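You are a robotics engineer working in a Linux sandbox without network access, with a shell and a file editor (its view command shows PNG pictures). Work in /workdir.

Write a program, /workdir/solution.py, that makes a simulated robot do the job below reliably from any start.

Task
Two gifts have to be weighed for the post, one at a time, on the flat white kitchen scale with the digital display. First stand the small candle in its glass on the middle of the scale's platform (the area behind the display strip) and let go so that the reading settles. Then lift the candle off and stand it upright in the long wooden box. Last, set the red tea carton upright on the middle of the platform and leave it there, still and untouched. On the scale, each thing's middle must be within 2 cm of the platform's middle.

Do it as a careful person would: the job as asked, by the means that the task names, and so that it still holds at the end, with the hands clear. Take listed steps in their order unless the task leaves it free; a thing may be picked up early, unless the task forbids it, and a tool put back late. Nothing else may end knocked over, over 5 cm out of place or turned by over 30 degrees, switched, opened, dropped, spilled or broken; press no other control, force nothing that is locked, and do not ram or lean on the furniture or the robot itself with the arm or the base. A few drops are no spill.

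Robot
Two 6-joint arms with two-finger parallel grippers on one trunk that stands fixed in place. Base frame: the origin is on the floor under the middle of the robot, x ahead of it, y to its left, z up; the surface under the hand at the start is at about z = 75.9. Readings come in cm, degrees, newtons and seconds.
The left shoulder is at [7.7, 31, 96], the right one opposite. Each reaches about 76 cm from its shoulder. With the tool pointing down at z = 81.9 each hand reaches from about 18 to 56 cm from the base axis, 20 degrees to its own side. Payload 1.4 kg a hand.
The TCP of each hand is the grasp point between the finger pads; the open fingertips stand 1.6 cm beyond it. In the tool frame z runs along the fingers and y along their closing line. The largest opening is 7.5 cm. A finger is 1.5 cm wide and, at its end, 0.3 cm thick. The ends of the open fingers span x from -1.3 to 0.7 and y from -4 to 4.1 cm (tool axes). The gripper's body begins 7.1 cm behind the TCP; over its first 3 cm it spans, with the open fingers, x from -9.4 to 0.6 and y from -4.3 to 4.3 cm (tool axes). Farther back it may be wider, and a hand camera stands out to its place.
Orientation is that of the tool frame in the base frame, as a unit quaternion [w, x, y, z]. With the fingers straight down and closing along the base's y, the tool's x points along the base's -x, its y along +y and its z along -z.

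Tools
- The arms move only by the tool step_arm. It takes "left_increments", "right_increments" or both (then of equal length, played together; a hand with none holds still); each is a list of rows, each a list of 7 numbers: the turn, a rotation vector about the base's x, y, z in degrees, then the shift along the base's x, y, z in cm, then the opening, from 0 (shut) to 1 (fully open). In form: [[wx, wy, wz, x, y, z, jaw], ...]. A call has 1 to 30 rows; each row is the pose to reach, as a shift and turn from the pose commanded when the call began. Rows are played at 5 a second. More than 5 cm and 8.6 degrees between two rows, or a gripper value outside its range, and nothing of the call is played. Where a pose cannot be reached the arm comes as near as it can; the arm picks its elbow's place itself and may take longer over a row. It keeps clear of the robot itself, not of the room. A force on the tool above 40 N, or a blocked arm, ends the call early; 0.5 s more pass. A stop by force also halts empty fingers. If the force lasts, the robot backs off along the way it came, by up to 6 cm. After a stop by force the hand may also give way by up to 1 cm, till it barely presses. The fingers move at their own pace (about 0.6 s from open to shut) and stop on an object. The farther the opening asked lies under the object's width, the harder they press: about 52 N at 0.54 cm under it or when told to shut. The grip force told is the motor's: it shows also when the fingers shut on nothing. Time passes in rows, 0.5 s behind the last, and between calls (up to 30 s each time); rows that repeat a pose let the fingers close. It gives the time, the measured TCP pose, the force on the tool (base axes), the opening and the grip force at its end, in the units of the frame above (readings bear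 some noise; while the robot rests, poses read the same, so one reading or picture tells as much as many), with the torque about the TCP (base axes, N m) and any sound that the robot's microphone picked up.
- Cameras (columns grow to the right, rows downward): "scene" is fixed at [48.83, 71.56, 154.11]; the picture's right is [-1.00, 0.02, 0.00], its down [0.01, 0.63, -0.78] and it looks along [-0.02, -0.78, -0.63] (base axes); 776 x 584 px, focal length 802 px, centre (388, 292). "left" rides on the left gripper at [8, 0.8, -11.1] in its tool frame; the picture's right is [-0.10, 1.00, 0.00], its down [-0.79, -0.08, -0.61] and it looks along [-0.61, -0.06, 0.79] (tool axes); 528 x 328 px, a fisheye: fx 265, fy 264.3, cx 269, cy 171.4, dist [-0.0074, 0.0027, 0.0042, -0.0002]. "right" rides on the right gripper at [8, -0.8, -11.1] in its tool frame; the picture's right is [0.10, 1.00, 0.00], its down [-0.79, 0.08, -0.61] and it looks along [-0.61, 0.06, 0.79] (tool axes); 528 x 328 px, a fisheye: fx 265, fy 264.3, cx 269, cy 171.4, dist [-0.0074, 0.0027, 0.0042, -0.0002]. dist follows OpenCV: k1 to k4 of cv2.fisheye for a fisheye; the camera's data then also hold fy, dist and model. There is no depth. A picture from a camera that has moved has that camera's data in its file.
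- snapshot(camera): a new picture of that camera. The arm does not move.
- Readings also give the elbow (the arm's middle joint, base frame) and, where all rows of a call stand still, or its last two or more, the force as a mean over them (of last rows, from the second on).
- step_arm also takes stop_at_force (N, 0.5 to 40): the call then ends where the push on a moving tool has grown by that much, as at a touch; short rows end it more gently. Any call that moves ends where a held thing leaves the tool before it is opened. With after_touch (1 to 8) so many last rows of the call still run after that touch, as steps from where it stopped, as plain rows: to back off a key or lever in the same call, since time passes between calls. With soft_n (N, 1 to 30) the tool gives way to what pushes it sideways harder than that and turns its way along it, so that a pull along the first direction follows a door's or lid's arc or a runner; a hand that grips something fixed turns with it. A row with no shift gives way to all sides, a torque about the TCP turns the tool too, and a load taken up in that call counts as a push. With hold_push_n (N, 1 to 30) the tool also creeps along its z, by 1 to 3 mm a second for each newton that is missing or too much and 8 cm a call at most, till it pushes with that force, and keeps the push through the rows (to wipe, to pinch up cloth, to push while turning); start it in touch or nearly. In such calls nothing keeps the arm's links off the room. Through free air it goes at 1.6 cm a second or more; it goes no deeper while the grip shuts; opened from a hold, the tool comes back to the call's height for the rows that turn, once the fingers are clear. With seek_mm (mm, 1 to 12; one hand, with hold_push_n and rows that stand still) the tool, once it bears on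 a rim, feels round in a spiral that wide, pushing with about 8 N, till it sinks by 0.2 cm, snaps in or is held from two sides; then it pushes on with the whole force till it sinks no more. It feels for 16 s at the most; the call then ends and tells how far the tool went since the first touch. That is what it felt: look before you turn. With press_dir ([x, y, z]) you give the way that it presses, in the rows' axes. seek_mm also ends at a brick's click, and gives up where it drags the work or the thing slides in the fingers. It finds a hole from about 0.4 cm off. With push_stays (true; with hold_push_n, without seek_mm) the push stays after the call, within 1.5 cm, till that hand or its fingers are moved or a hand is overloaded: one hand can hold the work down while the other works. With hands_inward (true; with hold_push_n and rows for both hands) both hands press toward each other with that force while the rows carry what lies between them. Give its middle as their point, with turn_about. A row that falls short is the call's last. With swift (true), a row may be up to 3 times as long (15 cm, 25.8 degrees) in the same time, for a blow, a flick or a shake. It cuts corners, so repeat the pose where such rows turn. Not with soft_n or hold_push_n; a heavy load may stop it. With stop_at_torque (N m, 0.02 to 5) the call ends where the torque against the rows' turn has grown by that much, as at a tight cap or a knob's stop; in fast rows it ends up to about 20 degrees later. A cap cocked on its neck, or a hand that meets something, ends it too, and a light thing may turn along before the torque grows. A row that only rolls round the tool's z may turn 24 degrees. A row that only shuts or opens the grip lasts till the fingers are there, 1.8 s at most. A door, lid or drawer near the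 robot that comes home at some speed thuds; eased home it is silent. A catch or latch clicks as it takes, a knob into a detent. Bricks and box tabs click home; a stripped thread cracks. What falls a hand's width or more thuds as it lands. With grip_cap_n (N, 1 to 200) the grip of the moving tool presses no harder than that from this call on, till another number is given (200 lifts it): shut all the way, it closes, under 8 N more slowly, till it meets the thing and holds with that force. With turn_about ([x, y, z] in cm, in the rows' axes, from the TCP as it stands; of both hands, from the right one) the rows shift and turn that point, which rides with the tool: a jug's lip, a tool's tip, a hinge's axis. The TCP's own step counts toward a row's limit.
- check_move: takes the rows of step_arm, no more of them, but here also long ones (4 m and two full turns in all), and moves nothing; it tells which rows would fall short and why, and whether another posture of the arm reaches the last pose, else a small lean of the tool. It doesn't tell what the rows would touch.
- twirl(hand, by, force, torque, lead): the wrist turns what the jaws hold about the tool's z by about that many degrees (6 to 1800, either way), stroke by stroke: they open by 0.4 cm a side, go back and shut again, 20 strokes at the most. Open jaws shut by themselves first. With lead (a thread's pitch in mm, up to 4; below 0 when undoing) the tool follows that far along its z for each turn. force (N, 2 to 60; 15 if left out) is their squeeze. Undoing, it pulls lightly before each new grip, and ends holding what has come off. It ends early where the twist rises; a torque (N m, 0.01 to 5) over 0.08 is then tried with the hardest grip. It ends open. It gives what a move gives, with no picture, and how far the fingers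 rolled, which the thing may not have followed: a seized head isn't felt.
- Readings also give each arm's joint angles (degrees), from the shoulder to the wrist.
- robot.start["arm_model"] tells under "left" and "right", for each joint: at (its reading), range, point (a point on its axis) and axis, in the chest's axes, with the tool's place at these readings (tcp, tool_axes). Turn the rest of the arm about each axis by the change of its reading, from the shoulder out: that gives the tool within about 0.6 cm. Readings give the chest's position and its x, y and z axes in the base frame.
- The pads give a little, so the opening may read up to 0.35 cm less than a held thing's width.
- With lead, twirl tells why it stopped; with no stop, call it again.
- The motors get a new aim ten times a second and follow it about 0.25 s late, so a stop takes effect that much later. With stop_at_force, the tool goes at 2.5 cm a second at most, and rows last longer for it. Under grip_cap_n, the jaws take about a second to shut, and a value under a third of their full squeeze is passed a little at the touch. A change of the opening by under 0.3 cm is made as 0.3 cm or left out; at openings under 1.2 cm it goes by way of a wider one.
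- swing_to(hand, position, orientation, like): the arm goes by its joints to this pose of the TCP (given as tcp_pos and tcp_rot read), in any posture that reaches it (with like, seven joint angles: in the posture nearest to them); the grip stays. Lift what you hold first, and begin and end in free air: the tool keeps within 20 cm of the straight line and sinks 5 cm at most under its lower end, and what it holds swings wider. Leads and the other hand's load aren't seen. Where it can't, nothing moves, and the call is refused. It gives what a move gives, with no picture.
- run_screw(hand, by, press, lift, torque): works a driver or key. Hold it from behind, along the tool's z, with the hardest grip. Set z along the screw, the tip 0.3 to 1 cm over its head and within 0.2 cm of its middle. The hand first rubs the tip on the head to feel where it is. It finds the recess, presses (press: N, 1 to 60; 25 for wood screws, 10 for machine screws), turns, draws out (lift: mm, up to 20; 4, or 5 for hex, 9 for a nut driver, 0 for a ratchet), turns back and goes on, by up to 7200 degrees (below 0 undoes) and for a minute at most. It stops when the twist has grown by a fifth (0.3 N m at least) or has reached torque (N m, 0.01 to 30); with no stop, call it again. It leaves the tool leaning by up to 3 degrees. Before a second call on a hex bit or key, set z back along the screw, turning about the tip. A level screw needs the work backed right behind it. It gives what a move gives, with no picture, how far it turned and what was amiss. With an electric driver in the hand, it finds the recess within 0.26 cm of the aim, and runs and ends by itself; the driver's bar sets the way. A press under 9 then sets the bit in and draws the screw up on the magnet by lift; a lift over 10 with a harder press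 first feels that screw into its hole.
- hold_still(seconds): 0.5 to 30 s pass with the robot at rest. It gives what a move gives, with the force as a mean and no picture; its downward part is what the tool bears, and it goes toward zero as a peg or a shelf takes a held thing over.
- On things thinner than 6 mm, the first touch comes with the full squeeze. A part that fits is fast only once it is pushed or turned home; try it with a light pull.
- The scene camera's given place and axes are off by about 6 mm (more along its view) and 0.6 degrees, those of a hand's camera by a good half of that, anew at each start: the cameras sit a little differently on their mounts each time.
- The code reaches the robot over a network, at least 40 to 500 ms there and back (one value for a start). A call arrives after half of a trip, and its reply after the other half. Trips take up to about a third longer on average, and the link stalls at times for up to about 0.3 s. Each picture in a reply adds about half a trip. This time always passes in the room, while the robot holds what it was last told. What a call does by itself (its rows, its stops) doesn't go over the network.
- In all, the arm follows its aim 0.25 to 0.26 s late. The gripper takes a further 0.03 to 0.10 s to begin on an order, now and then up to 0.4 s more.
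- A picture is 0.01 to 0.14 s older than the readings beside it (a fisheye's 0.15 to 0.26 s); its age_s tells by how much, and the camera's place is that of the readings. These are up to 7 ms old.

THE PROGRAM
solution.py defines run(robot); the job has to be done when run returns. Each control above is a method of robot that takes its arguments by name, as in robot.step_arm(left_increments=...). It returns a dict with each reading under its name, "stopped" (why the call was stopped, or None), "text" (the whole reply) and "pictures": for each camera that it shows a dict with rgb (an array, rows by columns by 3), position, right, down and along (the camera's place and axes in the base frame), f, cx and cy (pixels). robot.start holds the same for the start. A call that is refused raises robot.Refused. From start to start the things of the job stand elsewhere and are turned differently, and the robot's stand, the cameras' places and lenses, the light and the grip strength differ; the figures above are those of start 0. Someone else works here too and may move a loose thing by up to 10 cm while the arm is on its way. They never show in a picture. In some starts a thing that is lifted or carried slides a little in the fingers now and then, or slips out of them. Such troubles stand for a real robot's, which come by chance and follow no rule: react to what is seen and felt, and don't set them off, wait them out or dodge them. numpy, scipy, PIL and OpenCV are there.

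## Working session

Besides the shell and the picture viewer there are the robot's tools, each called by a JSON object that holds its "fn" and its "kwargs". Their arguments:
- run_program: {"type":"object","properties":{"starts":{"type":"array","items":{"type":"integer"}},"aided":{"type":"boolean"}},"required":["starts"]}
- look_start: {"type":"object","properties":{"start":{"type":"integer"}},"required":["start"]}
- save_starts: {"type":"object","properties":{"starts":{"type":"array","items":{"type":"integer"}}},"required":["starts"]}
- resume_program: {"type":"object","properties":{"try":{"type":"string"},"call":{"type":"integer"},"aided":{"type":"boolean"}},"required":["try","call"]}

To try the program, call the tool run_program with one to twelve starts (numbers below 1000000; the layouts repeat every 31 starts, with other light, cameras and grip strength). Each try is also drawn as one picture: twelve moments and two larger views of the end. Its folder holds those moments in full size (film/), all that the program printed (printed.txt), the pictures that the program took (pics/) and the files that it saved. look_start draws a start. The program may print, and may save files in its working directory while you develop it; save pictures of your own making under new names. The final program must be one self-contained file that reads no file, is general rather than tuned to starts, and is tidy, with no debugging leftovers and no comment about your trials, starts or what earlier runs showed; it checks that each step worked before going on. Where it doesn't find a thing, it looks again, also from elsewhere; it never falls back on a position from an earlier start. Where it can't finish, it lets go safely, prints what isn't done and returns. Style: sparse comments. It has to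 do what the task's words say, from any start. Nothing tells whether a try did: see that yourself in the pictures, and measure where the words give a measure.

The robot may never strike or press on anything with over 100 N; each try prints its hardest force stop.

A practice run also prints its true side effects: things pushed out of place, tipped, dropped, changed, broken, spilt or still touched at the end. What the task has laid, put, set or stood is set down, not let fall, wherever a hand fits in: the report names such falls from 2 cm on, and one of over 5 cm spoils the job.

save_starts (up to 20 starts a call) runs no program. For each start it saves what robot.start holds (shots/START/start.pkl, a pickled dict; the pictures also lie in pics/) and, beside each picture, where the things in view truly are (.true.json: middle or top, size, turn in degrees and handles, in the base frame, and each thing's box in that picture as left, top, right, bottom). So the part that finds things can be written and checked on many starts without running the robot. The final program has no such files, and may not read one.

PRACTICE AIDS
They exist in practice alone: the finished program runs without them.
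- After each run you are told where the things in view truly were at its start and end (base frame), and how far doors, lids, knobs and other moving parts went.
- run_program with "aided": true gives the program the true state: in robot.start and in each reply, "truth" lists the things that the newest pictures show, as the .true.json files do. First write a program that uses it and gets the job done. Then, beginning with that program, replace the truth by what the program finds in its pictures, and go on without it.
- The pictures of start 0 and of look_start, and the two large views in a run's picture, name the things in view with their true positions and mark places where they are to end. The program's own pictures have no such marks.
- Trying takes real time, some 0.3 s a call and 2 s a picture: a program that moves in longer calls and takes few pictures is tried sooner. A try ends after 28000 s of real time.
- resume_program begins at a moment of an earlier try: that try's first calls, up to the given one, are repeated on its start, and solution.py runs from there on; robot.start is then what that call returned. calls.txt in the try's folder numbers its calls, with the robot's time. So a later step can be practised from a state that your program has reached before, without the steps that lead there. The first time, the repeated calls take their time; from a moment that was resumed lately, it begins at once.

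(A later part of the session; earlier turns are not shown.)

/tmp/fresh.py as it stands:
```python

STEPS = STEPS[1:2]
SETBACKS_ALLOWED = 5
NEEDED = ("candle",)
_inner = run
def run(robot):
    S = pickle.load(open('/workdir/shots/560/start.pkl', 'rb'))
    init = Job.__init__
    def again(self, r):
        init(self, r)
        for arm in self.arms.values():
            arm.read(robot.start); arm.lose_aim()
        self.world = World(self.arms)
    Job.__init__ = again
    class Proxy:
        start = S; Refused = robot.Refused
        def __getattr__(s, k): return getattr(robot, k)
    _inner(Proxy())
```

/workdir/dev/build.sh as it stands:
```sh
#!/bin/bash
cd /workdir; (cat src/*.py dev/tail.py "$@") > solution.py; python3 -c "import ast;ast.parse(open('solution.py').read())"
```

```bash
cd /workdir; cat src/e_world.py
```

```text
# ---------------------------------------------------------------- where everything is

SCENE_SPREAD = (0.5, 0.5, 0.5, 0.6, 0.6, 0.6)
MOUNT_SPREAD = (0.35, 0.35, 0.35, 0.35, 0.35, 0.35)
OFFSET_SPREAD = np.array([0.7, 2.2, 2.2, 2.2, 2.2, 2.2])
PLAY_SPREAD = np.array([0.1, 0.15, 0.2, 0.3, 0.3, 0.3])
STANDING_SPREAD = np.array([0.01, 0.01, 4, 0.8, 0.8, 0.03])
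NUDGE_SPREAD = np.array([0, 0, 1, 0.2, 0.2, 0])
LEANING_SPREAD = np.array([10, 10, 0, 0, 0, 0.7])
HELD_SPREAD = np.array([1, 5, 1, 0.4, 0.05, 0.4])
SLID_SPREAD = np.array([1, 8, 1, 1.2, 0.05, 1.2])
DRIFT_PER_MISFIT = np.array([0, 0, 10, 0.8, 0.8, 0])
LINK_CORNERS = 4.5 * np.array(list(itertools.product((-1, 1), repeat=3)))
MOVED_AT_MOST = 13
TABLE_AREA = (np.array([55.0, 0.0]), 55)
CHANCE = 0.25
LANDMARKS = ("scale", "box", "carton", "tray")
TABLE_SET = ("lamp", "napkins", "shaker", "second shaker")


def nudged(pose, change):
    return Pose(pose.pos + change[3:], turn(change[:3]) @ pose.rot)


class Belief:
    """Jointly Gaussian errors, six to a name."""

    def __init__(self, names):
        self.slots = {name: np.arange(6 * i, 6 * i + 6) for i, name in enumerate(names)}
        self.mean = np.zeros(6 * len(names))
        self.cov = np.zeros((len(self.mean),) * 2)

    def loosen(self, name, spread, keep=1.0):
        i = self.slots[name]
        self.mean[i] *= keep
        self.cov[i] *= keep
        self.cov[:, i] *= keep
        self.cov[i, i] += np.square(spread)

    def reset(self, name, spread):
        self.loosen(name, spread, keep=0)

    def twists(self, pose_at, x, names):
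        """How a pose turns and how its point at the origin shifts with each error."""
        here = pose_at(x)
        twists = np.zeros((6, len(x)))
        for i in np.concatenate([self.slots[name] for name in names]):
            there = pose_at(x + 1e-3 * (np.arange(len(x)) == i))
            spin = (there.rot @ here.rot.T)[[2, 0, 1], [1, 2, 0]]
            twists[:, i] = 1e3 * np.r_[spin, there.pos - here.pos - np.cross(spin, here.pos)]
        return twists


@dataclass
class Trace:
    """A thing's outline as one picture should show it."""
    name: str
    rows: np.ndarray
    share: float
    twists: np.ndarray


class World:
    """The things' poses and the errors of cameras and joints, all estimated from pictures."""

    def __init__(self, arms):
        self.arms = arms
        self.things = {}
        self.holder = {}
        self.chairs = []
        self.posture = {side: arm.q for side, arm in arms.items()}
        self.belief = Belief(["scene", *KINDS, *(name + " misfit" for name in (*KINDS, "fingers")),
                              *(side + part for side in arms for part in (" offsets", " play", " mount"))])
        self.forget_calibration()

    def forget_calibration(self):
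        self.mount_known = set()
        self.belief.reset("scene", SCENE_SPREAD)
        for side in self.arms:
            self.belief.reset(side + " offsets", OFFSET_SPREAD)
            self.belief.reset(side + " play", PLAY_SPREAD)
            self.belief.reset(side + " mount", MOUNT_SPREAD)

    def error(self, name, x=None):
        return (self.belief.mean if x is None else x)[self.belief.slots[name]]

    def play_kept(self, side, q):
        return np.exp(-length(q - self.posture[side]) / 60)

    def joint_error(self, side, q, x=None):
        return self.error(side + " offsets", x) + self.play_kept(side, q) * self.error(side + " play", x)

    def tool(self, side, q=None, x=None):
        """Where the tool truly is at these joint readings."""
        q = self.arms[side].q if q is None else q
        return self.arms[side].chain.forward(q + self.joint_error(side, q, x))

    def readings_for(self, side, pose):
        """Joint readings at which the tool truly has this pose; beyond reach, those of the straight arm."""
        chain = self.arms[side].chain
        q = chain.inverse(pose)
        return q - self.joint_error(side, q - self.error(side + " offsets")) if chain.slack(q) > 0.15 else q

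    def grip(self, name, x=None):
        """A thing's pose in the frame of what carries it."""
        return nudged(self.things[name], self.error(name, x))

    def pose(self, name, x=None):
        return self.tool(self.holder[name], x=x) @ self.grip(name, x) if name in self.holder else self.grip(name, x)

    def camera(self, view, x=None):
        if view.name == "scene":
            return nudged(view.given, self.error("scene", x))
        return self.tool(view.name, view.q, x) @ nudged(view.mount, self.error(view.name + " mount", x))

    def standing(self, name, x, y, yaw):
        return upright(x, y, self.ground(name, np.array([x, y])), yaw)

    def put(self, name, pose, spread=STANDING_SPREAD):
        self.holder.pop(name, None)
        self.things[name] = pose
        self.belief.reset(name, spread)
        around = pose.place(1.25 * KINDS[name].blocks[0].surface())
        if name in GIFTS and np.ptp(self.ground(name, around[:, :2])):
            self.belief.loosen(name, LEANING_SPREAD)  # it may stand across an edge

    def release(self, name):
        held = self.pose(name)
        self.put(name, self.standing(name, *held.pos[:2], bearing(held.rot[:, 0])))

    def attach(self, name, side, spread=HELD_SPREAD):
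        self.things[name] = self.tool(side).inverse() @ self.pose(name)
        self.holder[name] = side
        self.belief.reset(name, spread)

    def ground(self, name, xy):
        """Height of what the named thing would stand on there."""
        height = np.full(np.shape(xy)[:-1], TABLE)
        for support, (half_x, half_y), power, top in SUPPORTS:
            if support in self.things and name not in ("tray", "scale", "box"):
                pose = self.pose(support)
                local = np.abs((xy - pose.pos[:2]) @ pose.rot[:2, :2]) / (half_x, half_y)
                height = np.where(np.sum(local ** power, -1) < 1, TABLE + top, height)
        return height

    def tints(self, name, rows, feet):
        """The outline's colour steps for a thing at these places: in the box, wax is lighter than the wood."""
        if name == "candle" and "box" in self.things:
            inside = BOX_HULL.distance(self.pose("box").local(feet)) < 0
            return np.where(inside[..., None, None], LIGHTER, rows[:, 9:])
        return rows[:, 9:]

    def solids(self, without=()):
        return [(pose, block) for name in self.things if name not in without
                for pose in [self.pose(name)] for block in KINDS[name].blocks]

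    # ------------------------------------------------------------ fitting outlines

    def view(self, camera, picture):
        """A fresh picture with the robot masked out."""
        view = View(camera, picture)
        if camera != "scene":
            arm = self.arms[camera]
            view.q, view.opening = arm.q, arm.opening
            view.mount = arm.chain.forward(arm.q).inverse() @ view.given
        view.pose = self.camera(view)
        for side, arm in self.arms.items():
            tool, _, joints = arm.chain.frames(arm.q + self.joint_error(side, arm.q))
            for corners in hand_solids(arm.opening)[:-3 if side == camera else None]:
                view.cover(view.free, tool.place(corners), margin=5)
            if side != camera:
                for a, b in zip(joints, joints[1:5]):
                    view.cover(view.free, np.vstack([a + LINK_CORNERS, b + LINK_CORNERS]))
        return view

    def turn_to(self, view):
        """Let the joints' play change with the way that the arm has come for this picture."""
        if view.name != "scene":
            keep = self.play_kept(view.name, view.q)
            self.belief.loosen(view.name + " play", PLAY_SPREAD * np.sqrt(1 - keep ** 2), keep)
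            self.posture[view.name] = view.q

    def unhidden(self, view, name, points):
        """Which points have a free line of sight to the camera."""
        free = sample(view.free, view.project(points)) > 0
        for pose, block in self.solids(without=[name]):
            if block.high > 2:
                free &= ~block.crossed(pose.local(points), pose.local(view.pose.pos))
        return free

    def outlined(self, view, name, x):
        pose = self.tool(view.name, view.q, x) if name == "fingers" else self.pose(name, x)
        return nudged(pose, self.error(name + " misfit", x))

    def trace(self, view, name, x):
        view = view.posed(self.camera(view, x))
        pose = self.outlined(view, name, x)
        causes = ["scene"] if view.name == "scene" else [view.name + part for part in (" offsets", " play", " mount")]
        twists = -self.belief.twists(lambda y: self.camera(view, y), x, causes)
        carrier = view.name if name == "fingers" else self.holder.get(name)
        causes = [name + " misfit"] + [name] * (name != "fingers")
        causes += [carrier + " offsets", carrier + " play"] if carrier else []
        twists += self.belief.twists(lambda y: self.outlined(view, name, y), x, causes)
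        if name == "fingers":
            return Trace(name, finger_outline(view.opening), 1.0, twists)
        rows = KINDS[name].outline(pose.local(view.pose.pos))
        points = pose.place(rows[:, :3])
        if name == "candle" and "box" in self.things:
            box, beyond = self.pose("box"), points + 40 * unit(points - view.pose.pos)
            rows[BOX_HULL.crossed(box.local(beyond), box.local(view.pose.pos)), 9:] = ANY  # wax against wood
        rows[:, 9:] = self.tints(name, rows, pose.pos)
        shown = self.unhidden(view, name, points)
        return Trace(name, rows[shown], shown.sum() / max(len(rows), 1), twists)

    def projected(self, view, trace, x):
        """Pixels and normals of a trace, and the pixels' slopes against the errors."""
        view = view.posed(self.camera(view, x))
        rows = placed_rows(self.outlined(view, trace.name, x), trace.rows)
        slopes = view.slopes(rows[:, :3])
        slopes = np.concatenate([np.cross(rows[:, None, :3], slopes), slopes], -1) @ trace.twists
        return (*view.edges(rows), slopes)

    def traces(self, view, names, x):
        return [trace for name in names for trace in [self.trace(view, name, x)] if len(trace.rows) >= 6]

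    def rough_fit(self, view, traces):
        """Grid search along the ways in which the outlines are least certain, three at a time."""
        x = self.belief.mean.copy()
        values, vectors = np.linalg.eigh(self.belief.cov)
        root = vectors * np.sqrt(np.maximum(values, 0))
        tint = np.vstack([trace.rows[:, 9:] for trace in traces])
        modes = None
        for first, span in ((0, 2.8), (3, 2.8), (0, 0.7), (6, 2.8)):
            uv, normal, slopes = map(np.concatenate, zip(*(self.projected(view, t, x) for t in traces)))
            if modes is None:
                effects = slopes.reshape(-1, len(x)) @ root
                modes = root @ np.linalg.eigh(effects.T @ effects)[1][:, ::-1]
            ways = modes[:, first:first + 3]
            shifts = slopes @ ways
            reach = span * np.percentile(length(shifts.transpose(0, 2, 1)), 90, axis=0)
            if reach.max() < 4:
                continue
            blur = max(2.0, reach.max() / 14)
            steps = np.array(list(itertools.product(*(np.linspace(-span, span, 2 * n + 1) if n else [0]
                                                      for n in (reach / blur / 1.6).round().astype(int)))))
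            contrast = view.contrast(uv + np.einsum("nij,kj->kni", shifts, steps), normal, tint, blur)
            x += ways @ steps[np.argmax(sureness(contrast).sum(1) - 0.4 * np.sum(steps ** 2, 1))]
        return x

    def fine_fit(self, view, traces, x):
        """Pull the outlines onto the edges nearby; gives the errors and their covariance."""
        mean, cov = self.belief.mean, self.belief.cov
        for reach in (8, 6, 5, 4, 3, 2.5, 2):
            info, pull = np.zeros_like(cov), np.zeros_like(mean)
            for trace in traces:
                uv, normal, slopes = self.projected(view, trace, x)
                slopes = np.einsum("ni,nij->nj", normal, slopes)
                offsets = np.linspace(-reach, reach, 33)
                contrast = view.contrast(uv + offsets[:, None, None] * normal, normal, trace.rows[:, 9:], reach / 4)
                best = np.argmax(sureness(contrast) * np.exp(-0.5 * (offsets[:, None] / reach) ** 2), 0)
                for _ in range(4):
                    near = np.clip(best + np.c_[[-1, 0, 1]], 0, 32)
                    best = np.take_along_axis(near, np.take_along_axis(contrast, near, 0).argmax(0)[None], 0)[0]
                weight = sureness(contrast[best, np.arange(len(best))]) ** 2 * (np.abs(best - 16) < 16)
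                weight /= 1.5 * (1 + (3 * offsets[best] / reach) ** 2)
                info += slopes.T @ (slopes * weight[:, None])
                pull += slopes.T @ (weight * offsets[best])
            after = np.linalg.solve(np.eye(len(x)) + cov @ info, cov)
            x = mean + after @ (pull + info @ (x - mean))
        return x, (after + after.T) / 2

    def match(self, view, trace, x):
        """How well the picture bears out a trace, from 0 to 1."""
        uv, normal, _ = self.projected(view, trace, x)
        nearby = uv + np.linspace(-1.5, 1.5, 5)[:, None, None] * normal
        return float(sureness(view.contrast(nearby, normal, trace.rows[:, 9:], 1.4)).max(0).mean())

    def attempt(self, view, names, rough=True):
        """Fit the named things; gives the errors, their covariance and the things that the picture bears out."""
        self.turn_to(view)
        for name in names:
            self.belief.reset(name + " misfit", np.repeat([4, 1], 3) * KINDS.get(name, FINGERS).misfit)
        while True:
            x, cov = self.belief.mean.copy(), self.belief.cov
            traces = self.traces(view, names, x)
            if traces and rough:
                x = self.rough_fit(view, traces)
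                traces = self.traces(view, names, x)
            if traces:
                x, cov = self.fine_fit(view, traces, x)
            view.matches = {t.name: (self.match(view, t, x), t.share) for t in traces} #DEV
            names = [t.name for t in traces if self.match(view, t, x) >= KINDS.get(t.name, FINGERS).least_fit]
            if len(names) == len(traces):
                view.pose = self.camera(view, x)
                return x, cov, {t.name: t.share for t in traces}

    def fit(self, view, names=None, rough=True):
        """Learn from a picture; gives the share in view of each thing that it bears out."""
        if names is None and view.name not in ("scene", *self.mount_known) and self.fit(view, ["fingers"]):
            self.mount_known.add(view.name)
        self.belief.mean, self.belief.cov, seen = self.attempt(view, names or list(self.things), rough)
        return seen

    # ------------------------------------------------------------ searching

    def evidence(self, views, name, pose, feet, blur_cm, hiding=True):
        """How much the pictures speak for a thing, turned as in this pose, at each of these places near it."""
        evidence = np.zeros(len(feet))
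        for view in views:
            rows = KINDS[name].outline(pose.local(view.pose.pos))
            rows = placed_rows(pose, rows[::1 + len(rows) // 70])
            uv = view.project(rows[:, :3] + (feet - pose.pos)[:, None])
            free = sample(view.free, uv) > 0
            if hiding:
                free &= self.unhidden(view, name, rows[:, :3])
            blur = blur_cm * view.pixels_per_cm(pose.pos)
            sure = sureness(view.contrast(uv, view.edges(rows)[1], self.tints(name, rows, feet), blur))
            expected = CHANCE * (1 - sample(view.colour("glare"), uv))  # no edge shows in overexposed parts
            evidence += np.sum((sure - expected) * free, 1) / max(len(rows), 1)
        return evidence

    def scan(self, views, name, spots, yaws, blur_cm, hiding=False):
        """Evidence for upright poses at spots that lie close together: (evidence, x, y, yaw) each."""
        feet = np.c_[spots, self.ground(name, spots)]
        return np.vstack([np.c_[self.evidence(views, name, upright(*feet.mean(0), yaw), feet, blur_cm, hiding),
                                spots, np.full(len(spots), yaw)] for yaw in yaws])

    def polish(self, views, name, row, spacing):
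        """The best pose near a scan's row."""
        yaws = row[3] + 7 * spacing * np.arange(-2, 3) if KINDS[name].period else [0]
        finer = self.scan(views, name, row[1:3] + square_grid(3, 1) * spacing, yaws, 0.8 * spacing, hiding=True)
        return finer[np.argmax(finer[:, 0])]

    def leanings(self, views, place):
        """Evidence and pose for each way in which the candle may lean off the scale's edge near a place."""
        scale, block = self.pose("scale"), KINDS["scale"].blocks[0]
        beyond = block.beside(scale.local(place))
        outward = unit(block.beside(scale.local(place + 0.01 * np.eye(3))) - beyond)
        along, edge = np.cross(UP, outward), np.r_[(place - beyond * outward)[:2], TABLE]
        for gap in np.arange(0.4, CANDLE_RADIUS, 0.3) if -2 < beyond < 6 else ():
            tilt = np.arctan2(SCALE_HEIGHT, gap + CANDLE_RADIUS)
            pose = Pose(edge + gap * outward + CANDLE_RADIUS * np.sin(tilt) * UP, turn(np.degrees(tilt) * along))
            feet = pose.pos + np.outer(np.linspace(-1.5, 1.5, 13), along)
            evidence = self.evidence(views, "candle", pose, feet, 0.1)
            yield evidence.max(), Pose(feet[evidence.argmax()], pose.rot)

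    def neighbours(self, name):
        """The standing things that this one cannot share a place with."""
        return [other for other in self.things if other not in (name, *self.holder) and not may_overlap(name, other)]

    def has_room(self, name, row):
        pose = upright(*row[1:3], TABLE, row[3])
        return all(keeps_off(name, pose, other, self.pose(other).pos) for other in self.neighbours(name))

    def likely_spots(self, views, name, spots):
        """The spots that are in view, have the thing's colour and are not taken by another thing."""
        kind = KINDS[name]
        marks = np.c_[spots, self.ground(name, spots)] + kind.colour_at
        patch = marks[:, None] + np.vstack([np.eye(3), -np.eye(3)]) * kind.colour_spread
        likely = np.zeros(len(spots), bool)
        for view in views:
            mask = view.colour(kind.colour) if kind.colour else view.free
            likely |= sample(mask, view.project(patch)).mean(1) > 0.3
        for other in self.neighbours(name):
            likely &= keeps_off(other, self.pose(other), name, marks)
        return spots[likely]

    def search(self, views, name, centre, reach):
        """The evidence for a thing's best pose within reach of a point, and that pose."""
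        kind = KINDS[name]
        step = 1.5 if kind.period else 0.8
        spots = square_grid(reach, step)
        spots = self.likely_spots(views, name, centre + spots[length(spots) <= reach])
        best, tried = np.zeros(4), 0
        self.found = [] #DEV
        if len(spots):
            tiles = np.unique(spots // 12, axis=0, return_inverse=True)[1].ravel()
            yaws = np.arange(0, kind.period or 1, 10)
            scores = np.vstack([self.scan(views, name, spots[tiles == t], yaws, step / 2) for t in np.unique(tiles)])
            convincing = 2 * kind.least_evidence * max(1, len(views) / 5)
            while len(scores) and tried < (8 if best[0] > convincing else 24):
                row = scores[np.argmax(scores[:, 0])]
                scores = scores[(length(scores[:, 1:3] - row[1:3]) > 2 * step)
                                | (np.abs(wrap(scores[:, 3] - row[3], kind.period or 360)) > 25)]
                if self.has_room(name, row):
                    tried += 1
                    row = self.polish(views, name, self.polish(views, name, row, 0.4 * step), 0.15 * step)
                    self.found = sorted(self.found + [row] * self.has_room(name, row), key=lambda row: -row[0]) #DEV
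                    if row[0] > best[0] and self.has_room(name, row):
                        best = row
        self.found.append(np.zeros(4)) #DEV
        options = [(best[0], self.standing(name, *best[1:]))]
        if name == "candle" and "scale" in self.things:
            options += self.leanings(views, options[0][1].pos)
            note("  lean", np.array([o[0] for o in options])) if len(options) > 1 else None #DEV
        return max(options, key=lambda option: option[0])

    def find(self, views, name, spread=STANDING_SPREAD):
        """Search the whole table for a thing; the table set is looked for on its tray."""
        centre, reach = TABLE_AREA
        if name in TABLE_SET and "tray" in self.things:
            centre, reach = self.pose("tray").pos[:2], TRAY_AXES[0]
        evidence, pose = self.search(views, name, centre, reach)
        note(f"find {name} in {[v.name for v in views]}", *self.found[:3]) #DEV
        if evidence < KINDS[name].least_evidence:
            return False
        self.put(name, pose, spread)
        return True

    def find_chairs(self, views):
        """Blocks round the chairs' red backs: round the space that looks red in every picture of it."""
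        ticks = np.arange(-54, 55, 1.5)
        spots = TABLE_AREA[0] + np.stack(np.meshgrid(ticks, ticks), -1)
        masks = [cv2.morphologyEx(view.colour("red"), cv2.MORPH_CLOSE, np.ones((15, 15))) for view in views]
        if "carton" in self.things:
            for view, mask in zip(views, masks):
                view.cover(mask, self.pose("carton").place(KINDS["carton"].blocks[0].surface()), margin=8)
        tops = np.zeros(spots.shape[:2])
        for z in TABLE + np.arange(2, 16):
            points = np.dstack([spots, tops * 0 + z])
            shown = np.array([sample(view.free, view.project(points)) > 0 for view in views])
            red = np.array([sample(mask, view.project(points)) > 0.5 for view, mask in zip(views, masks)])
            tops[np.all(red | ~shown, 0) & (shown.sum(0) >= 3)] = z
        count, labels = cv2.connectedComponents((tops > 0).astype(np.uint8))
        self.chairs = []
        for part in (labels == k for k in range(1, count)):
            middle, size, yaw = cv2.minAreaRect(spots[part].astype(np.float32))
            if max(size) > 12:
                block = Block(*np.divide(size, 2), min(size) / 2, 0, np.percentile(tops[part], 80) + 1)
                self.chairs.append((upright(*middle, 0, yaw), block))

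    def survey(self, views):
        """Find everything afresh: large things first, to calibrate the cameras, then all in all pictures."""
        self.things.clear()
        for view in views:
            self.fit(view)
            for name in LANDMARKS:
                if name not in self.things and self.find([view], name, STANDING_SPREAD * (1, 1, 2, 5, 5, 1)):
                    if name not in self.fit(view, [name], rough=False):
                        del self.things[name]
        for view in views:
            self.attempt(view, list(self.things))
        self.things.clear()
        for name in KINDS:
            self.find(views, name)
        self.forget_calibration()
        for view in views:
            self.fit(view)
        self.find_chairs(views)

    def in_view(self, views, name):
        return max(self.trace(view, name, self.belief.mean).share for view in views) > 0.5

    def follow(self, views, name):
        """Take a new place for a thing if the pictures speak more for it than for the old one."""
        pose = self.pose(name)
        staying = self.polish(views, name, np.r_[0, pose.pos[:2], bearing(pose.rot[:, 0])], 0.15)
        evidence, moved = self.search(views, name, pose.pos[:2], MOVED_AT_MOST)
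        if evidence > max(staying[0] + 0.08, KINDS[name].least_evidence):
            note(f"MOVED {name}", staying, evidence, moved.pos, moved.rot[:, 2]) #DEV
            self.put(name, moved)

    def update(self, views, watched):
        """Follow things that have been moved, then learn from the pictures; gives each one's share in view."""
        for name in self.things:
            self.belief.loosen(name, KINDS[name].misfit * DRIFT_PER_MISFIT)
        confirmed = {name for view in views for name in self.attempt(view, list(self.things))[2]}
        for name in list(self.things):
            leaning = name in confirmed and self.pose(name).rot[2, 2] < np.cos(np.radians(7))
            doubtful = name in watched and not leaning or name not in confirmed and self.in_view(views, name)
            if doubtful and name not in self.holder:
                self.follow(views, name)
        seen = {}
        for view in views:
            for name, share in self.fit(view).items():
                seen[name] = max(share, seen.get(name, 0))
        return seen
```

```bash
cd /workdir; sed -n 80,100p runs/047_start560/calls.txt; dev/build.sh /tmp/fresh.py; ls runs | tail -5
```

```text
80 221.3 s step_arm
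81 221.6 s snapshot
82 224.4 s step_arm
83 224.7 s snapshot
84 227.1 s step_arm
85 229.2 s step_arm
86 229.5 s snapshot
87 229.8 s snapshot
88 234.6 s step_arm
89 235.7 s step_arm
90 237.6 s step_arm
91 237.9 s snapshot
92 238.2 s snapshot
93 243.1 s step_arm
94 243.3 s snapshot
95 243.8 s snapshot
96 248.2 s step_arm
97 248.4 s snapshot
98 248.8 s snapshot
99 279.0 s step_arm
100 279.2 s snapshot
045_start559
046_start555
047_start560
047_start561
049_start560
```

{"fn": "resume_program", "kwargs": {"try": "047_start560", "call": 90, "aided": true}}

```text
start 560: the program ran to its end; ended at 768 s after 270 calls; force stops 0; side effects: jar candle was dropped, not set down; jar candle was let fall 10 cm into its place; picture: runs/050_start560/film.png
truly, at the start (base frame, cm): jar candle middle [73.3, 7.6, 80.1], turned -135.0 degrees; kitchen scale pan top [54.3, -6.5, 77.8], turned -45.0 degrees; peg box top [31.1, 2.1, 76.7], turned -140.0 degrees; tea box middle [66.5, -22.6, 79.9], turned -135.0 degrees; kitchen scale tare button middle [50.8, -17.7, 77.9], slid to -0.0 (shut 0.0, open 0.2); kitchen scale middle [53.0, -7.8, 76.9], turned -45.0 degrees; peg box middle [31.1, 2.1, 80.5], turned -140.0 degrees
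truly, at the end (base frame, cm): jar candle middle [41.2, -3.1, 80.2], turned 101.0 degrees; kitchen scale pan top [54.3, -6.5, 77.8], turned -45.0 degrees; peg box top [30.7, 2.6, 76.7], turned -138.0 degrees; tea box middle [66.5, -22.6, 79.9], turned -135.0 degrees
truly, parts that move: kitchen scale tare button slides from 0 (shut) to 2 (open) mm: -0 at the start, -0 to -0 on the way, -0 at the end
Setback: the fingers do not get round the candle
Setback: the fingers do not get round the candle
Setback: the fingers do not get round the candle
Setback: the fingers do not get round the candle
Setback: something has been moved
Giving up: something has been moved
Not done: the candle in the box
calls 271 cpu 370
```

```bash
cd /workdir; ls runs/050_start560 | head -30; cat runs/050_start560/dev.txt | cut -c1-260 | head -120
```

```text
calls.txt
dev.txt
film
film.png
log.pkl
pics
printed.txt
solution.py
v00.jpg
v01.jpg
v02.jpg
v03.jpg
v04.jpg
v05.jpg
v06.jpg
v07.jpg
v08.jpg
v09.jpg
v10.jpg
v100.jpg
v101.jpg
v102.jpg
v103.jpg
v104.jpg
v105.jpg
v106.jpg
v107.jpg
v108.jpg
v109.jpg
v11.jpg
[0 t0]   routes [2.01 2.67 2.04 2.7  2.22 2.88 2.25 2.91 2.46 3.57 2.49 3.6   inf  inf  inf  inf]
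[1 t243]   follow left n=22 miss [-0.21 -0.16 -0.09] [-1. -1.  1.  1.  1.  1.] [ 0.    0.22 -0.34 -0.25 -0.34 -0.2 ] 7.51
[2 t243]   routes [1.74 1.77 1.95 1.98 1.95 2.31 2.16 2.52  inf  inf  inf  inf 2.07 2.82 2.28 3.03]
[3 t248]   follow left n=15 miss [0.09 0.02 0.07] [ 1.  1. -1.  1. -1. -1.] [ 0.59 -0.06  0.22 -0.03  0.96  0.82] 7.51
[4 t248]   routes [0.6  0.6  0.6  0.63  inf  inf  inf  inf  inf  inf  inf  inf  inf  inf  inf  inf]
[5 t250]   follow left n=6 miss [0.09 0.05 0.04] [ 1. -1.  1. -1.  1.  1.] [ 0.1  -0.09  0.12  0.01 -0.13  0.07] 7.51
[6 t250]   routes [1.74 2.13 1.77 2.16 1.95 2.22 1.98 2.25 2.19 2.76 2.22 2.79 2.07 2.34 2.1  2.37]
[7 t255]   follow left n=15 miss [ 0.05  0.01 -0.  ] [-1.  1. -1.  1. -1.  1.] [-0.09  0.04 -0.06  0.16 -0.1  -0.23] 7.51
[7 t255]   routes [1.74 1.77 1.95 1.98 1.95 2.34 2.16 2.55  inf  inf  inf  inf 2.07 2.85 2.28 3.06]
[8 t259]   follow right n=15 miss [-0.11  0.2  -0.03] [ 1.  1. -1.  1. -1.  1.] [-0.15 -0.32  0.25 -0.26  0.45 -0.31] 7.51
[9 t259]   routes [0.6  0.6  0.6  0.63  inf  inf  inf  inf  inf  inf  inf  inf  inf  inf  inf  inf]
[10 t262]   follow right n=7 miss [ 0.17 -0.31 -0.  ] [-1. -1.  1. -1.  1. -1.] [ 0.33  0.13 -0.12  0.11 -0.61  0.28] 7.51
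[11 t262]   routes [1.74 2.13 1.77 2.16 1.95 2.22 1.98 2.25 2.19 2.76 2.22 2.79 2.07 2.34 2.1  2.37]
[12 t266]   follow right n=15 miss [-0.09 -0.03 -0.01] [-1.  1. -1.  1. -1.  1.] [ 0.34 -0.07  0.06 -0.11  0.35  0.39] 7.51
[12 t266] find scale in ['scene'] [  0.51  54.62  -9.22 314.2 ] [  0.3   54.62  -9.22 134.23] [  0.17  57.02  -6.68 135.77]
[12 t266] find box in ['scene'] [ 0.4  31.6   1.73 41.58] [ 0.39 31.53  1.8  41.58] [ 0.23 31.3   2.02 38.95]
[12 t266] find carton in ['scene'] [  0.4   67.22 -23.62  44.2 ] [  0.3   67.53 -23.48  43.17] [  0.15  33.17 -21.82 133.15]
[12 t266] find tray in ['scene'] [ 0.22 80.12  9.6  95.8 ] [ 0.12 79.9  11.02 87.35] [  0.08  83.8  -45.75 126.85]
[12 t266] find scale in ['scene', 'left', 'left', 'right', 'right'] [  1.6   52.6   -7.72 314.23] [  1.3   52.52  -8.02 314.2 ] [  1.29  52.53  -8.02 313.15]
[12 t266] find box in ['scene', 'left', 'left', 'right', 'right'] [ 1.62 30.02  3.07 41.58] [ 1.62 30.1   3.23 41.58] [ 0.92 30.02  2.48 42.62]
[12 t266] find carton in ['scene', 'left', 'left', 'right', 'right'] [  1.45  65.72 -22.5   44.2 ] [  1.33  66.03 -22.57  45.25] [  0.67  65.5  -22.27  58.45]
[12 t266] find tray in ['scene', 'left', 'left', 'right', 'right'] [ 0.73 79.   10.5  94.2 ] [ 0.61 78.85  9.98 98.45] [ 0.31 79.   12.97 81.55]
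[12 t266] find lamp in ['scene', 'left', 'left', 'right', 'right'] [ 0.61 85.08  8.5   0.  ] [ 0.61 85.12  8.54  0.  ] [ 0.61 85.08  8.46  0.  ]
[12 t266] find shaker in ['scene', 'left', 'left', 'right', 'right'] [ 1.23 77.76 -3.78  0.  ] [ 1.23 77.8  -3.74  0.  ] [ 0.87 82.52 -0.42  0.  ]
[12 t266] find second shaker in ['scene', 'left', 'left', 'right', 'right'] [ 0.87 82.52 -0.42  0.  ] [ 0.83 82.56 -0.42  0.  ] [ 0.05 98.32  5.02  0.  ]
[12 t266] find napkins in ['scene', 'left', 'left', 'right', 'right'] [ 0.73 73.22 19.12 85.8 ] [ 0.57 72.02 18.9  71.55] [  0.22  70.3   30.23 132.62]
[12 t266]   lean [ 0.18 -0.23 -0.16 -0.06  0.16  0.51  0.79  0.9   0.75  0.49  0.14 -0.02]
[12 t266] find candle in ['scene', 'left', 'left', 'right', 'right'] [ 0.18 41.28 -2.64  0.  ] [ 0.17 41.24 -2.68  0.  ] [ 0.15 41.56 -2.12  0.  ]
[12 t266]  view 0 scene scale:0.81/0.9 box:0.67/1.0 carton:0.72/1.0 tray:0.79/0.5 lamp:0.64/0.7 shaker:0.87/1.0 second:0.89/0.8 napkin:0.44/1.0 candle:0.63/0.6
[12 t266]  view 1 left scale:0.80/0.4 box:0.67/1.0 carton:0.67/0.3 tray:0.46/0.6 napkin:0.68/0.3 candle:0.71/0.1
[12 t266]  view 2 left scale:0.58/0.7 box:0.76/0.6 carton:0.77/0.8 tray:0.51/0.7 lamp:0.60/0.4 shaker:0.88/1.0 second:0.85/0.5 napkin:0.65/1.0 candle:0.78/0.2
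[12 t266]  view 3 right scale:0.67/0.7 box:0.71/0.9 carton:0.68/0.6 tray:0.70/0.3 napkin:0.47/0.2 candle:0.61/1.0
[12 t266]  view 4 right scale:0.65/0.9 box:0.75/0.6 carton:0.72/1.0 tray:0.53/0.8 lamp:0.78/1.0 napkin:0.58/1.0 candle:0.63/1.0
[12 t266]     candle true [41.2 -3.1 80.2] tilt 20 err [-0.43  0.2   0.04] yaw 0.0 
[12 t266] plan candle (np.float64(4.9357523001080414), Grasp(side='left', yaw=np.float64(-50.98013445930883), pitch=np.int64(5), hold=(5.2, 0), slope=np.int64(85)))
[12 t266]   routes [1.98 2.01 2.64 2.67 2.19 2.55 2.85 3.21  inf  inf  inf  inf 2.31 3.06 2.97 3.72]
[13 t302]   follow left n=21 miss [ 0.   -0.16 -0.04] [ 1.  1. -1. -1. -1. -1.] [-0.06 -0.05 -0.1   0.4   0.21 -0.09] 7.51
[15 t302]  view 5 left scale:0.49/0.7 box:0.73/0.5 carton:0.79/0.6 tray:0.71/0.4 lamp:0.66/0.8 shaker:0.88/1.0 second:0.88/0.9 napkin:0.55/0.4 candle:0.80/0.2
[15 t302]  view 6 scene scale:0.82/0.8 box:0.66/0.9 carton:0.71/1.0 tray:0.78/0.5 lamp:0.48/0.7 shaker:0.86/1.0 second:0.88/1.0 napkin:0.50/1.0 candle:0.60/0.5
[15 t302]     candle true [41.2 -3.1 80.2] tilt 20 err [-0.42  0.12  0.04] yaw 0.0 
[15 t302] off [-0.24 -0.09 10.69]
[16 t306]   follow left n=8 miss [-0.04  0.13 -0.08] [ 1.  1. -1. -1.  1.  1.] [ 0.14  0.15 -0.4   0.19  0.18  0.17] 7.51
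[17 t306]  view 7 left scale:0.68/0.5 box:0.75/0.5 carton:0.75/0.4 tray:0.70/0.4 lamp:0.64/0.7 shaker:0.85/1.0 second:0.72/0.9 napkin:0.61/0.2 candle:0.64/0.2
[17 t306]     candle true [41.2 -3.1 80.2] tilt 20 err [-0.44  0.15  0.03] yaw 0.0 
[17 t306] off [-0.2  -0.06  5.92]
[18 t309]   follow left n=6 miss [-0.03 -0.01  0.11] [ 1.  1. -1. -1.  1.  1.] [ 0.01  0.17 -0.01 -0.09  0.18  0.23] 7.51
[19 t309]  view 8 left scale:0.72/0.3 box:0.76/0.4 carton:0.68/0.2 tray:0.69/0.4 lamp:0.66/0.6 shaker:0.73/1.0 second:0.71/0.8 napkin:0.56/0.1 candle:0.84/0.1
[19 t309]     candle true [41.2 -3.1 80.2] tilt 20 err [-0.45  0.14  0.03] yaw 0.0 
[19 t309] off [-0.02  0.01  3.07]
[20 t312]   follow left n=6 miss [ 0.02 -0.04 -0.01] [ 1.  1. -1. -1.  1.  1.] [ 0.01  0.02 -0.12  0.28  0.15  0.3 ] 7.51
[21 t312]  view 9 left scale:0.75/0.1 box:0.78/0.3 carton:0.65/0.1 tray:0.64/0.3 lamp:0.63/0.4 shaker:0.58/1.0 second:0.76/0.8
[21 t312]     candle true [41.2 -3.1 80.2] tilt 20 err [-0.45  0.14  0.03] yaw 0.0 
[23 t312]   lean [ 0.03 -0.02 -0.01 -0.    0.    0.    0.    0.    0.    0.    0.    0.  ]
[23 t312]  view 10 left scale:0.76/0.1 box:0.78/0.3 carton:0.65/0.1 tray:0.64/0.3 lamp:0.62/0.4 shaker:0.59/1.0 second:0.76/0.8
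[23 t312]  view 11 scene scale:0.87/0.5 box:0.64/0.8 carton:0.70/1.0 tray:0.79/0.5 lamp:0.44/0.7 shaker:0.87/1.0 second:0.89/1.0 napkin:0.46/1.0
[23 t312]     candle true [41.2 -3.1 80.2] tilt 20 err [-0.44  0.13  0.03] yaw 0.0 
[23 t312] off [ 0.03  0.01 -0.07]
[24 t316]   follow left n=3 miss [ 0.01 -0.04 -0.09] [ 0.  0. -1.  1.  1.  1.] [-0.03 -0.05 -0.15  0.35 -0.02  0.23] 7.51
[25 t316]  view 12 left scale:0.69/0.1 box:0.77/0.3 carton:0.65/0.1 tray:0.63/0.3 lamp:0.63/0.4 shaker:0.58/1.0 second:0.78/0.8
[25 t316]     candle true [41.2 -3.1 80.2] tilt 20 err [-0.44  0.13  0.03] yaw 0.0 
[27 t316]   lean [ 0.02 -0.02 -0.02 -0.01  0.    0.    0.    0.    0.    0.    0.    0.  ]
[27 t316]  view 13 left scale:0.70/0.1 box:0.78/0.3 carton:0.66/0.1 tray:0.65/0.3 lamp:0.63/0.4 shaker:0.58/1.0 second:0.80/0.8
[27 t316]  view 14 scene scale:0.87/0.5 box:0.64/0.8 carton:0.70/1.0 tray:0.79/0.5 lamp:0.44/0.7 shaker:0.87/1.0 second:0.89/1.0 napkin:0.46/1.0
[27 t316]     candle true [41.2 -3.1 80.2] tilt 20 err [-0.44  0.13  0.03] yaw 0.0 
[27 t316] off [-0.01  0.02 -0.1 ]
[28 t320]   follow left n=3 miss [ 0.34 -0.03  0.19] [-1. -1. -1.  1.  0.  1.] [ 0.24 -0.06  0.45  0.03 -0.1  -0.09] 7.51
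[29 t320]  view 15 left scale:0.78/0.1 box:0.78/0.3 carton:0.67/0.1 tray:0.63/0.3 lamp:0.62/0.5 shaker:0.59/1.0 second:0.76/0.8
[29 t320]     candle true [41.2 -3.1 80.2] tilt 20 err [-0.45  0.11  0.03] yaw 0.0 
[31 t320]   lean [ 0.02 -0.04 -0.02 -0.01 -0.02  0.03  0.03  0.02 -0.01 -0.   -0.01 -0.  ]
[31 t320]  view 16 left scale:0.77/0.1 box:0.76/0.3 carton:0.65/0.1 tray:0.62/0.3 lamp:0.60/0.5 shaker:0.59/1.0 second:0.75/0.8
[31 t320]  view 17 scene scale:0.87/0.5 box:0.64/0.8 carton:0.70/1.0 tray:0.78/0.5 lamp:0.45/0.7 shaker:0.87/1.0 second:0.89/1.0 napkin:0.45/1.0
[31 t320]     candle true [41.2 -3.1 80.2] tilt 20 err [-0.47  0.1   0.03] yaw 0.0 
[31 t320] off [ 0.27 -0.19  0.01]
[32 t324]   follow left n=3 miss [-0.21  0.02 -0.1 ] [ 1. -1.  1. -1. -1. -1.] [-0.14  0.14 -0.45  0.19  0.05  0.13] 7.51
[33 t324]   lean [ 0.03 -0.02 -0.02 -0.01 -0.    0.    0.    0.    0.    0.    0.    0.  ]
[33 t324]  view 18 left scale:0.68/0.1 box:0.76/0.3 carton:0.64/0.1 tray:0.63/0.3 lamp:0.62/0.4 shaker:0.59/1.0 second:0.74/0.8
[33 t324]     candle true [41.2 -3.1 80.2] tilt 20 err [-0.47  0.1   0.03] yaw 0.0 
[35 t324]  view 19 left scale:0.68/0.1 box:0.78/0.3 carton:0.67/0.1 tray:0.65/0.3 lamp:0.62/0.4 shaker:0.61/1.0 second:0.76/0.8
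[35 t324]  view 20 scene scale:0.87/0.6 box:0.64/0.8 carton:0.70/1.0 tray:0.79/0.5 lamp:0.45/0.7 shaker:0.87/1.0 second:0.89/1.0 napkin:0.45/1.0
[35 t324]     candle true [41.2 -3.1 80.2] tilt 20 err [-0.47  0.1   0.03] yaw 0.0 
[35 t324] off [-0.19  0.14 -0.02]
[36 t329]   follow left n=3 miss [ 0.06  0.22 -0.11] [-1.  1. -1.  1.  1.  1.] [ 0.27  0.12 -0.48  0.37  0.11  0.12] 7.51
[37 t329]  view 21 left scale:0.78/0.1 box:0.77/0.3 carton:0.66/0.1 tray:0.68/0.2 lamp:0.64/0.5 shaker:0.59/1.0 second:0.74/0.8
[37 t329]     candle true [41.2 -3.1 80.2] tilt 20 err [-0.47  0.1   0.03] yaw 0.0 
[38 t329] SWAY
[41 t332]   lean [ 0.03 -0.02 -0.01  0.01  0.01  0.01  0.02  0.02 -0.01 -0.   -0.01 -0.  ]
[41 t332]  view 22 left scale:0.74/0.1 box:0.78/0.3 carton:0.64/0.1 tray:0.67/0.3 lamp:0.65/0.5 shaker:0.61/1.0 second:0.75/0.8
[41 t332]  view 23 scene scale:0.87/0.5 box:0.64/0.8 carton:0.70/1.0 tray:0.78/0.5 lamp:0.44/0.6 shaker:0.87/1.0 second:0.89/1.0 napkin:0.45/1.0
[41 t332]     candle true [41.2 -3.1 80.2] tilt 20 err [-0.48  0.09  0.03] yaw 0.0 
[41 t332] off [ 0.04 -0.25 -0.03]
[42 t335]   follow left n=3 miss [-0.3   0.29 -0.25] [ 1. -1.  1.  1. -1.  1.] [ 0.02  0.36 -1.14  0.48  0.07  0.14] 7.51
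[43 t335]  view 24 left scale:0.64/0.1 box:0.77/0.3 carton:0.65/0.1 tray:0.63/0.2 lamp:0.62/0.4 shaker:0.62/1.0 second:0.77/0.8
[43 t335]     candle true [41.2 -3.1 80.2] tilt 20 err [-0.48  0.09  0.03] yaw 0.0 
[45 t335]   lean [ 0.04 -0.03 -0.02 -0.01  0.    0.    0.    0.    0.    0.    0.    0.  ]
[45 t335]  view 25 left scale:0.75/0.0 box:0.81/0.3 carton:0.66/0.1 tray:0.65/0.2 lamp:0.63/0.4 shaker:0.62/1.0 second:0.77/0.8
[45 t335]  view 26 scene scale:0.87/0.6 box:0.64/0.7 carton:0.70/1.0 tray:0.79/0.5 lamp:0.44/0.6 shaker:0.87/1.0 second:0.89/1.0 napkin:0.45/1.0
[45 t335]     candle true [41.2 -3.1 80.2] tilt 20 err [-0.49  0.09  0.03] yaw 0.0 
[45 t335] off [-0.5   0.05 -0.03]
[46 t339]   follow left n=3 miss [ 0.04 -0.06  0.01] [ 0.  1. -1.  1.  1.  1.] [-0.01 -0.02 -0.01  0.21 -0.01  0.11] 7.51
[47 t339]  view 27 left scale:0.78/0.1 box:0.78/0.3 carton:0.65/0.1 tray:0.64/0.3 lamp:0.63/0.4 shaker:0.58/1.0 second:0.74/0.8
[47 t339]     candle true [41.2 -3.1 80.2] tilt 20 err [-0.48  0.09  0.03] yaw 0.0 
[49 t339]  view 28 left scale:0.79/0.1 box:0.78/0.3 carton:0.66/0.1 tray:0.64/0.3 lamp:0.64/0.5 shaker:0.56/1.0 second:0.74/0.8
[49 t339]  view 29 scene scale:0.87/0.5 box:0.64/0.8 carton:0.70/1.0 tray:0.79/0.5 lamp:0.45/0.6 shaker:0.87/1.0 second:0.89/1.0 napkin:0.45/1.0
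[49 t339]     candle true [41.2 -3.1 80.2] tilt 20 err [-0.49  0.09  0.03] yaw 0.0 
[49 t339] off [ 0.08 -0.02 -0.02]
[50 t344]   follow left n=3 miss [ 0.07 -0.08  0.04] [ 0.  0. -0.  1. -1.  1.] [-0.01 -0.02  0.    0.25 -0.   -0.02] 7.51
[51 t344]  view 30 left scale:0.78/0.1 box:0.78/0.3 carton:0.65/0.1 tray:0.64/0.3 lamp:0.63/0.4 shaker:0.58/1.0 second:0.77/0.8
[51 t344]     candle true [41.2 -3.1 80.2] tilt 20 err [-0.49  0.09  0.03] yaw 0.0 
[53 t344]   lean [ 0.02 -0.02 -0.02 -0.01 -0.01 -0.01  0.01  0.   -0.01 -0.01 -0.01 -0.01]
[53 t344]  view 31 left scale:0.72/0.1 box:0.78/0.3 carton:0.65/0.1 tray:0.64/0.3 lamp:0.64/0.4 shaker:0.59/1.0 second:0.76/0.8
[53 t344]  view 32 scene scale:0.87/0.5 box:0.64/0.8 carton:0.70/1.0 tray:0.78/0.5 lamp:0.44/0.6 shaker:0.87/1.0 second:0.89/1.0 napkin:0.45/1.0
[53 t344]     candle true [41.2 -3.1 80.2] tilt 20 err [-0.49  0.09  0.04] yaw 0.0 
[53 t344] off [ 0.1  -0.01 -0.02]
[54 t348]   follow left n=3 miss [ 0.07 -0.11  0.  ] [ 0.  0. -0.  1. -0.  0.] [-0.06 -0.11  0.08  0.25 -0.03  0.02] 7.51
[55 t348]  view 33 left scale:0.78/0.1 box:0.78/0.3 carton:0.65/0.1 tray:0.64/0.3 lamp:0.63/0.4 shaker:0.57/1.0 second:0.80/0.8
[55 t348]     candle true [41.2 -3.1 80.2] tilt 20 err [-0.49  0.09  0.04] yaw 0.0 
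[57 t348]   lean [ 0.03 -0.01 -0.01  0.    0.    0.    0.    0.    0.    0.    0.    0.  ]
[57 t348]  view 34 left scale:0.78/0.1 box:0.79/0.3 carton:0.67/0.1 tray:0.65/0.3 lamp:0.64/0.4 shaker:0.59/1.0 second:0.79/0.8
[57 t348]  view 35 scene scale:0.87/0.5 box:0.64/0.8 carton:0.70/1.0 tray:0.78/0.5 lamp:0.44/0.6 shaker:0.87/1.0 second:0.89/1.0 napkin:0.45/1.0
[57 t348]     candle true [41.2 -3.1 80.2] tilt 20 err [-0.49  0.09  0.04] yaw 0.0 
```

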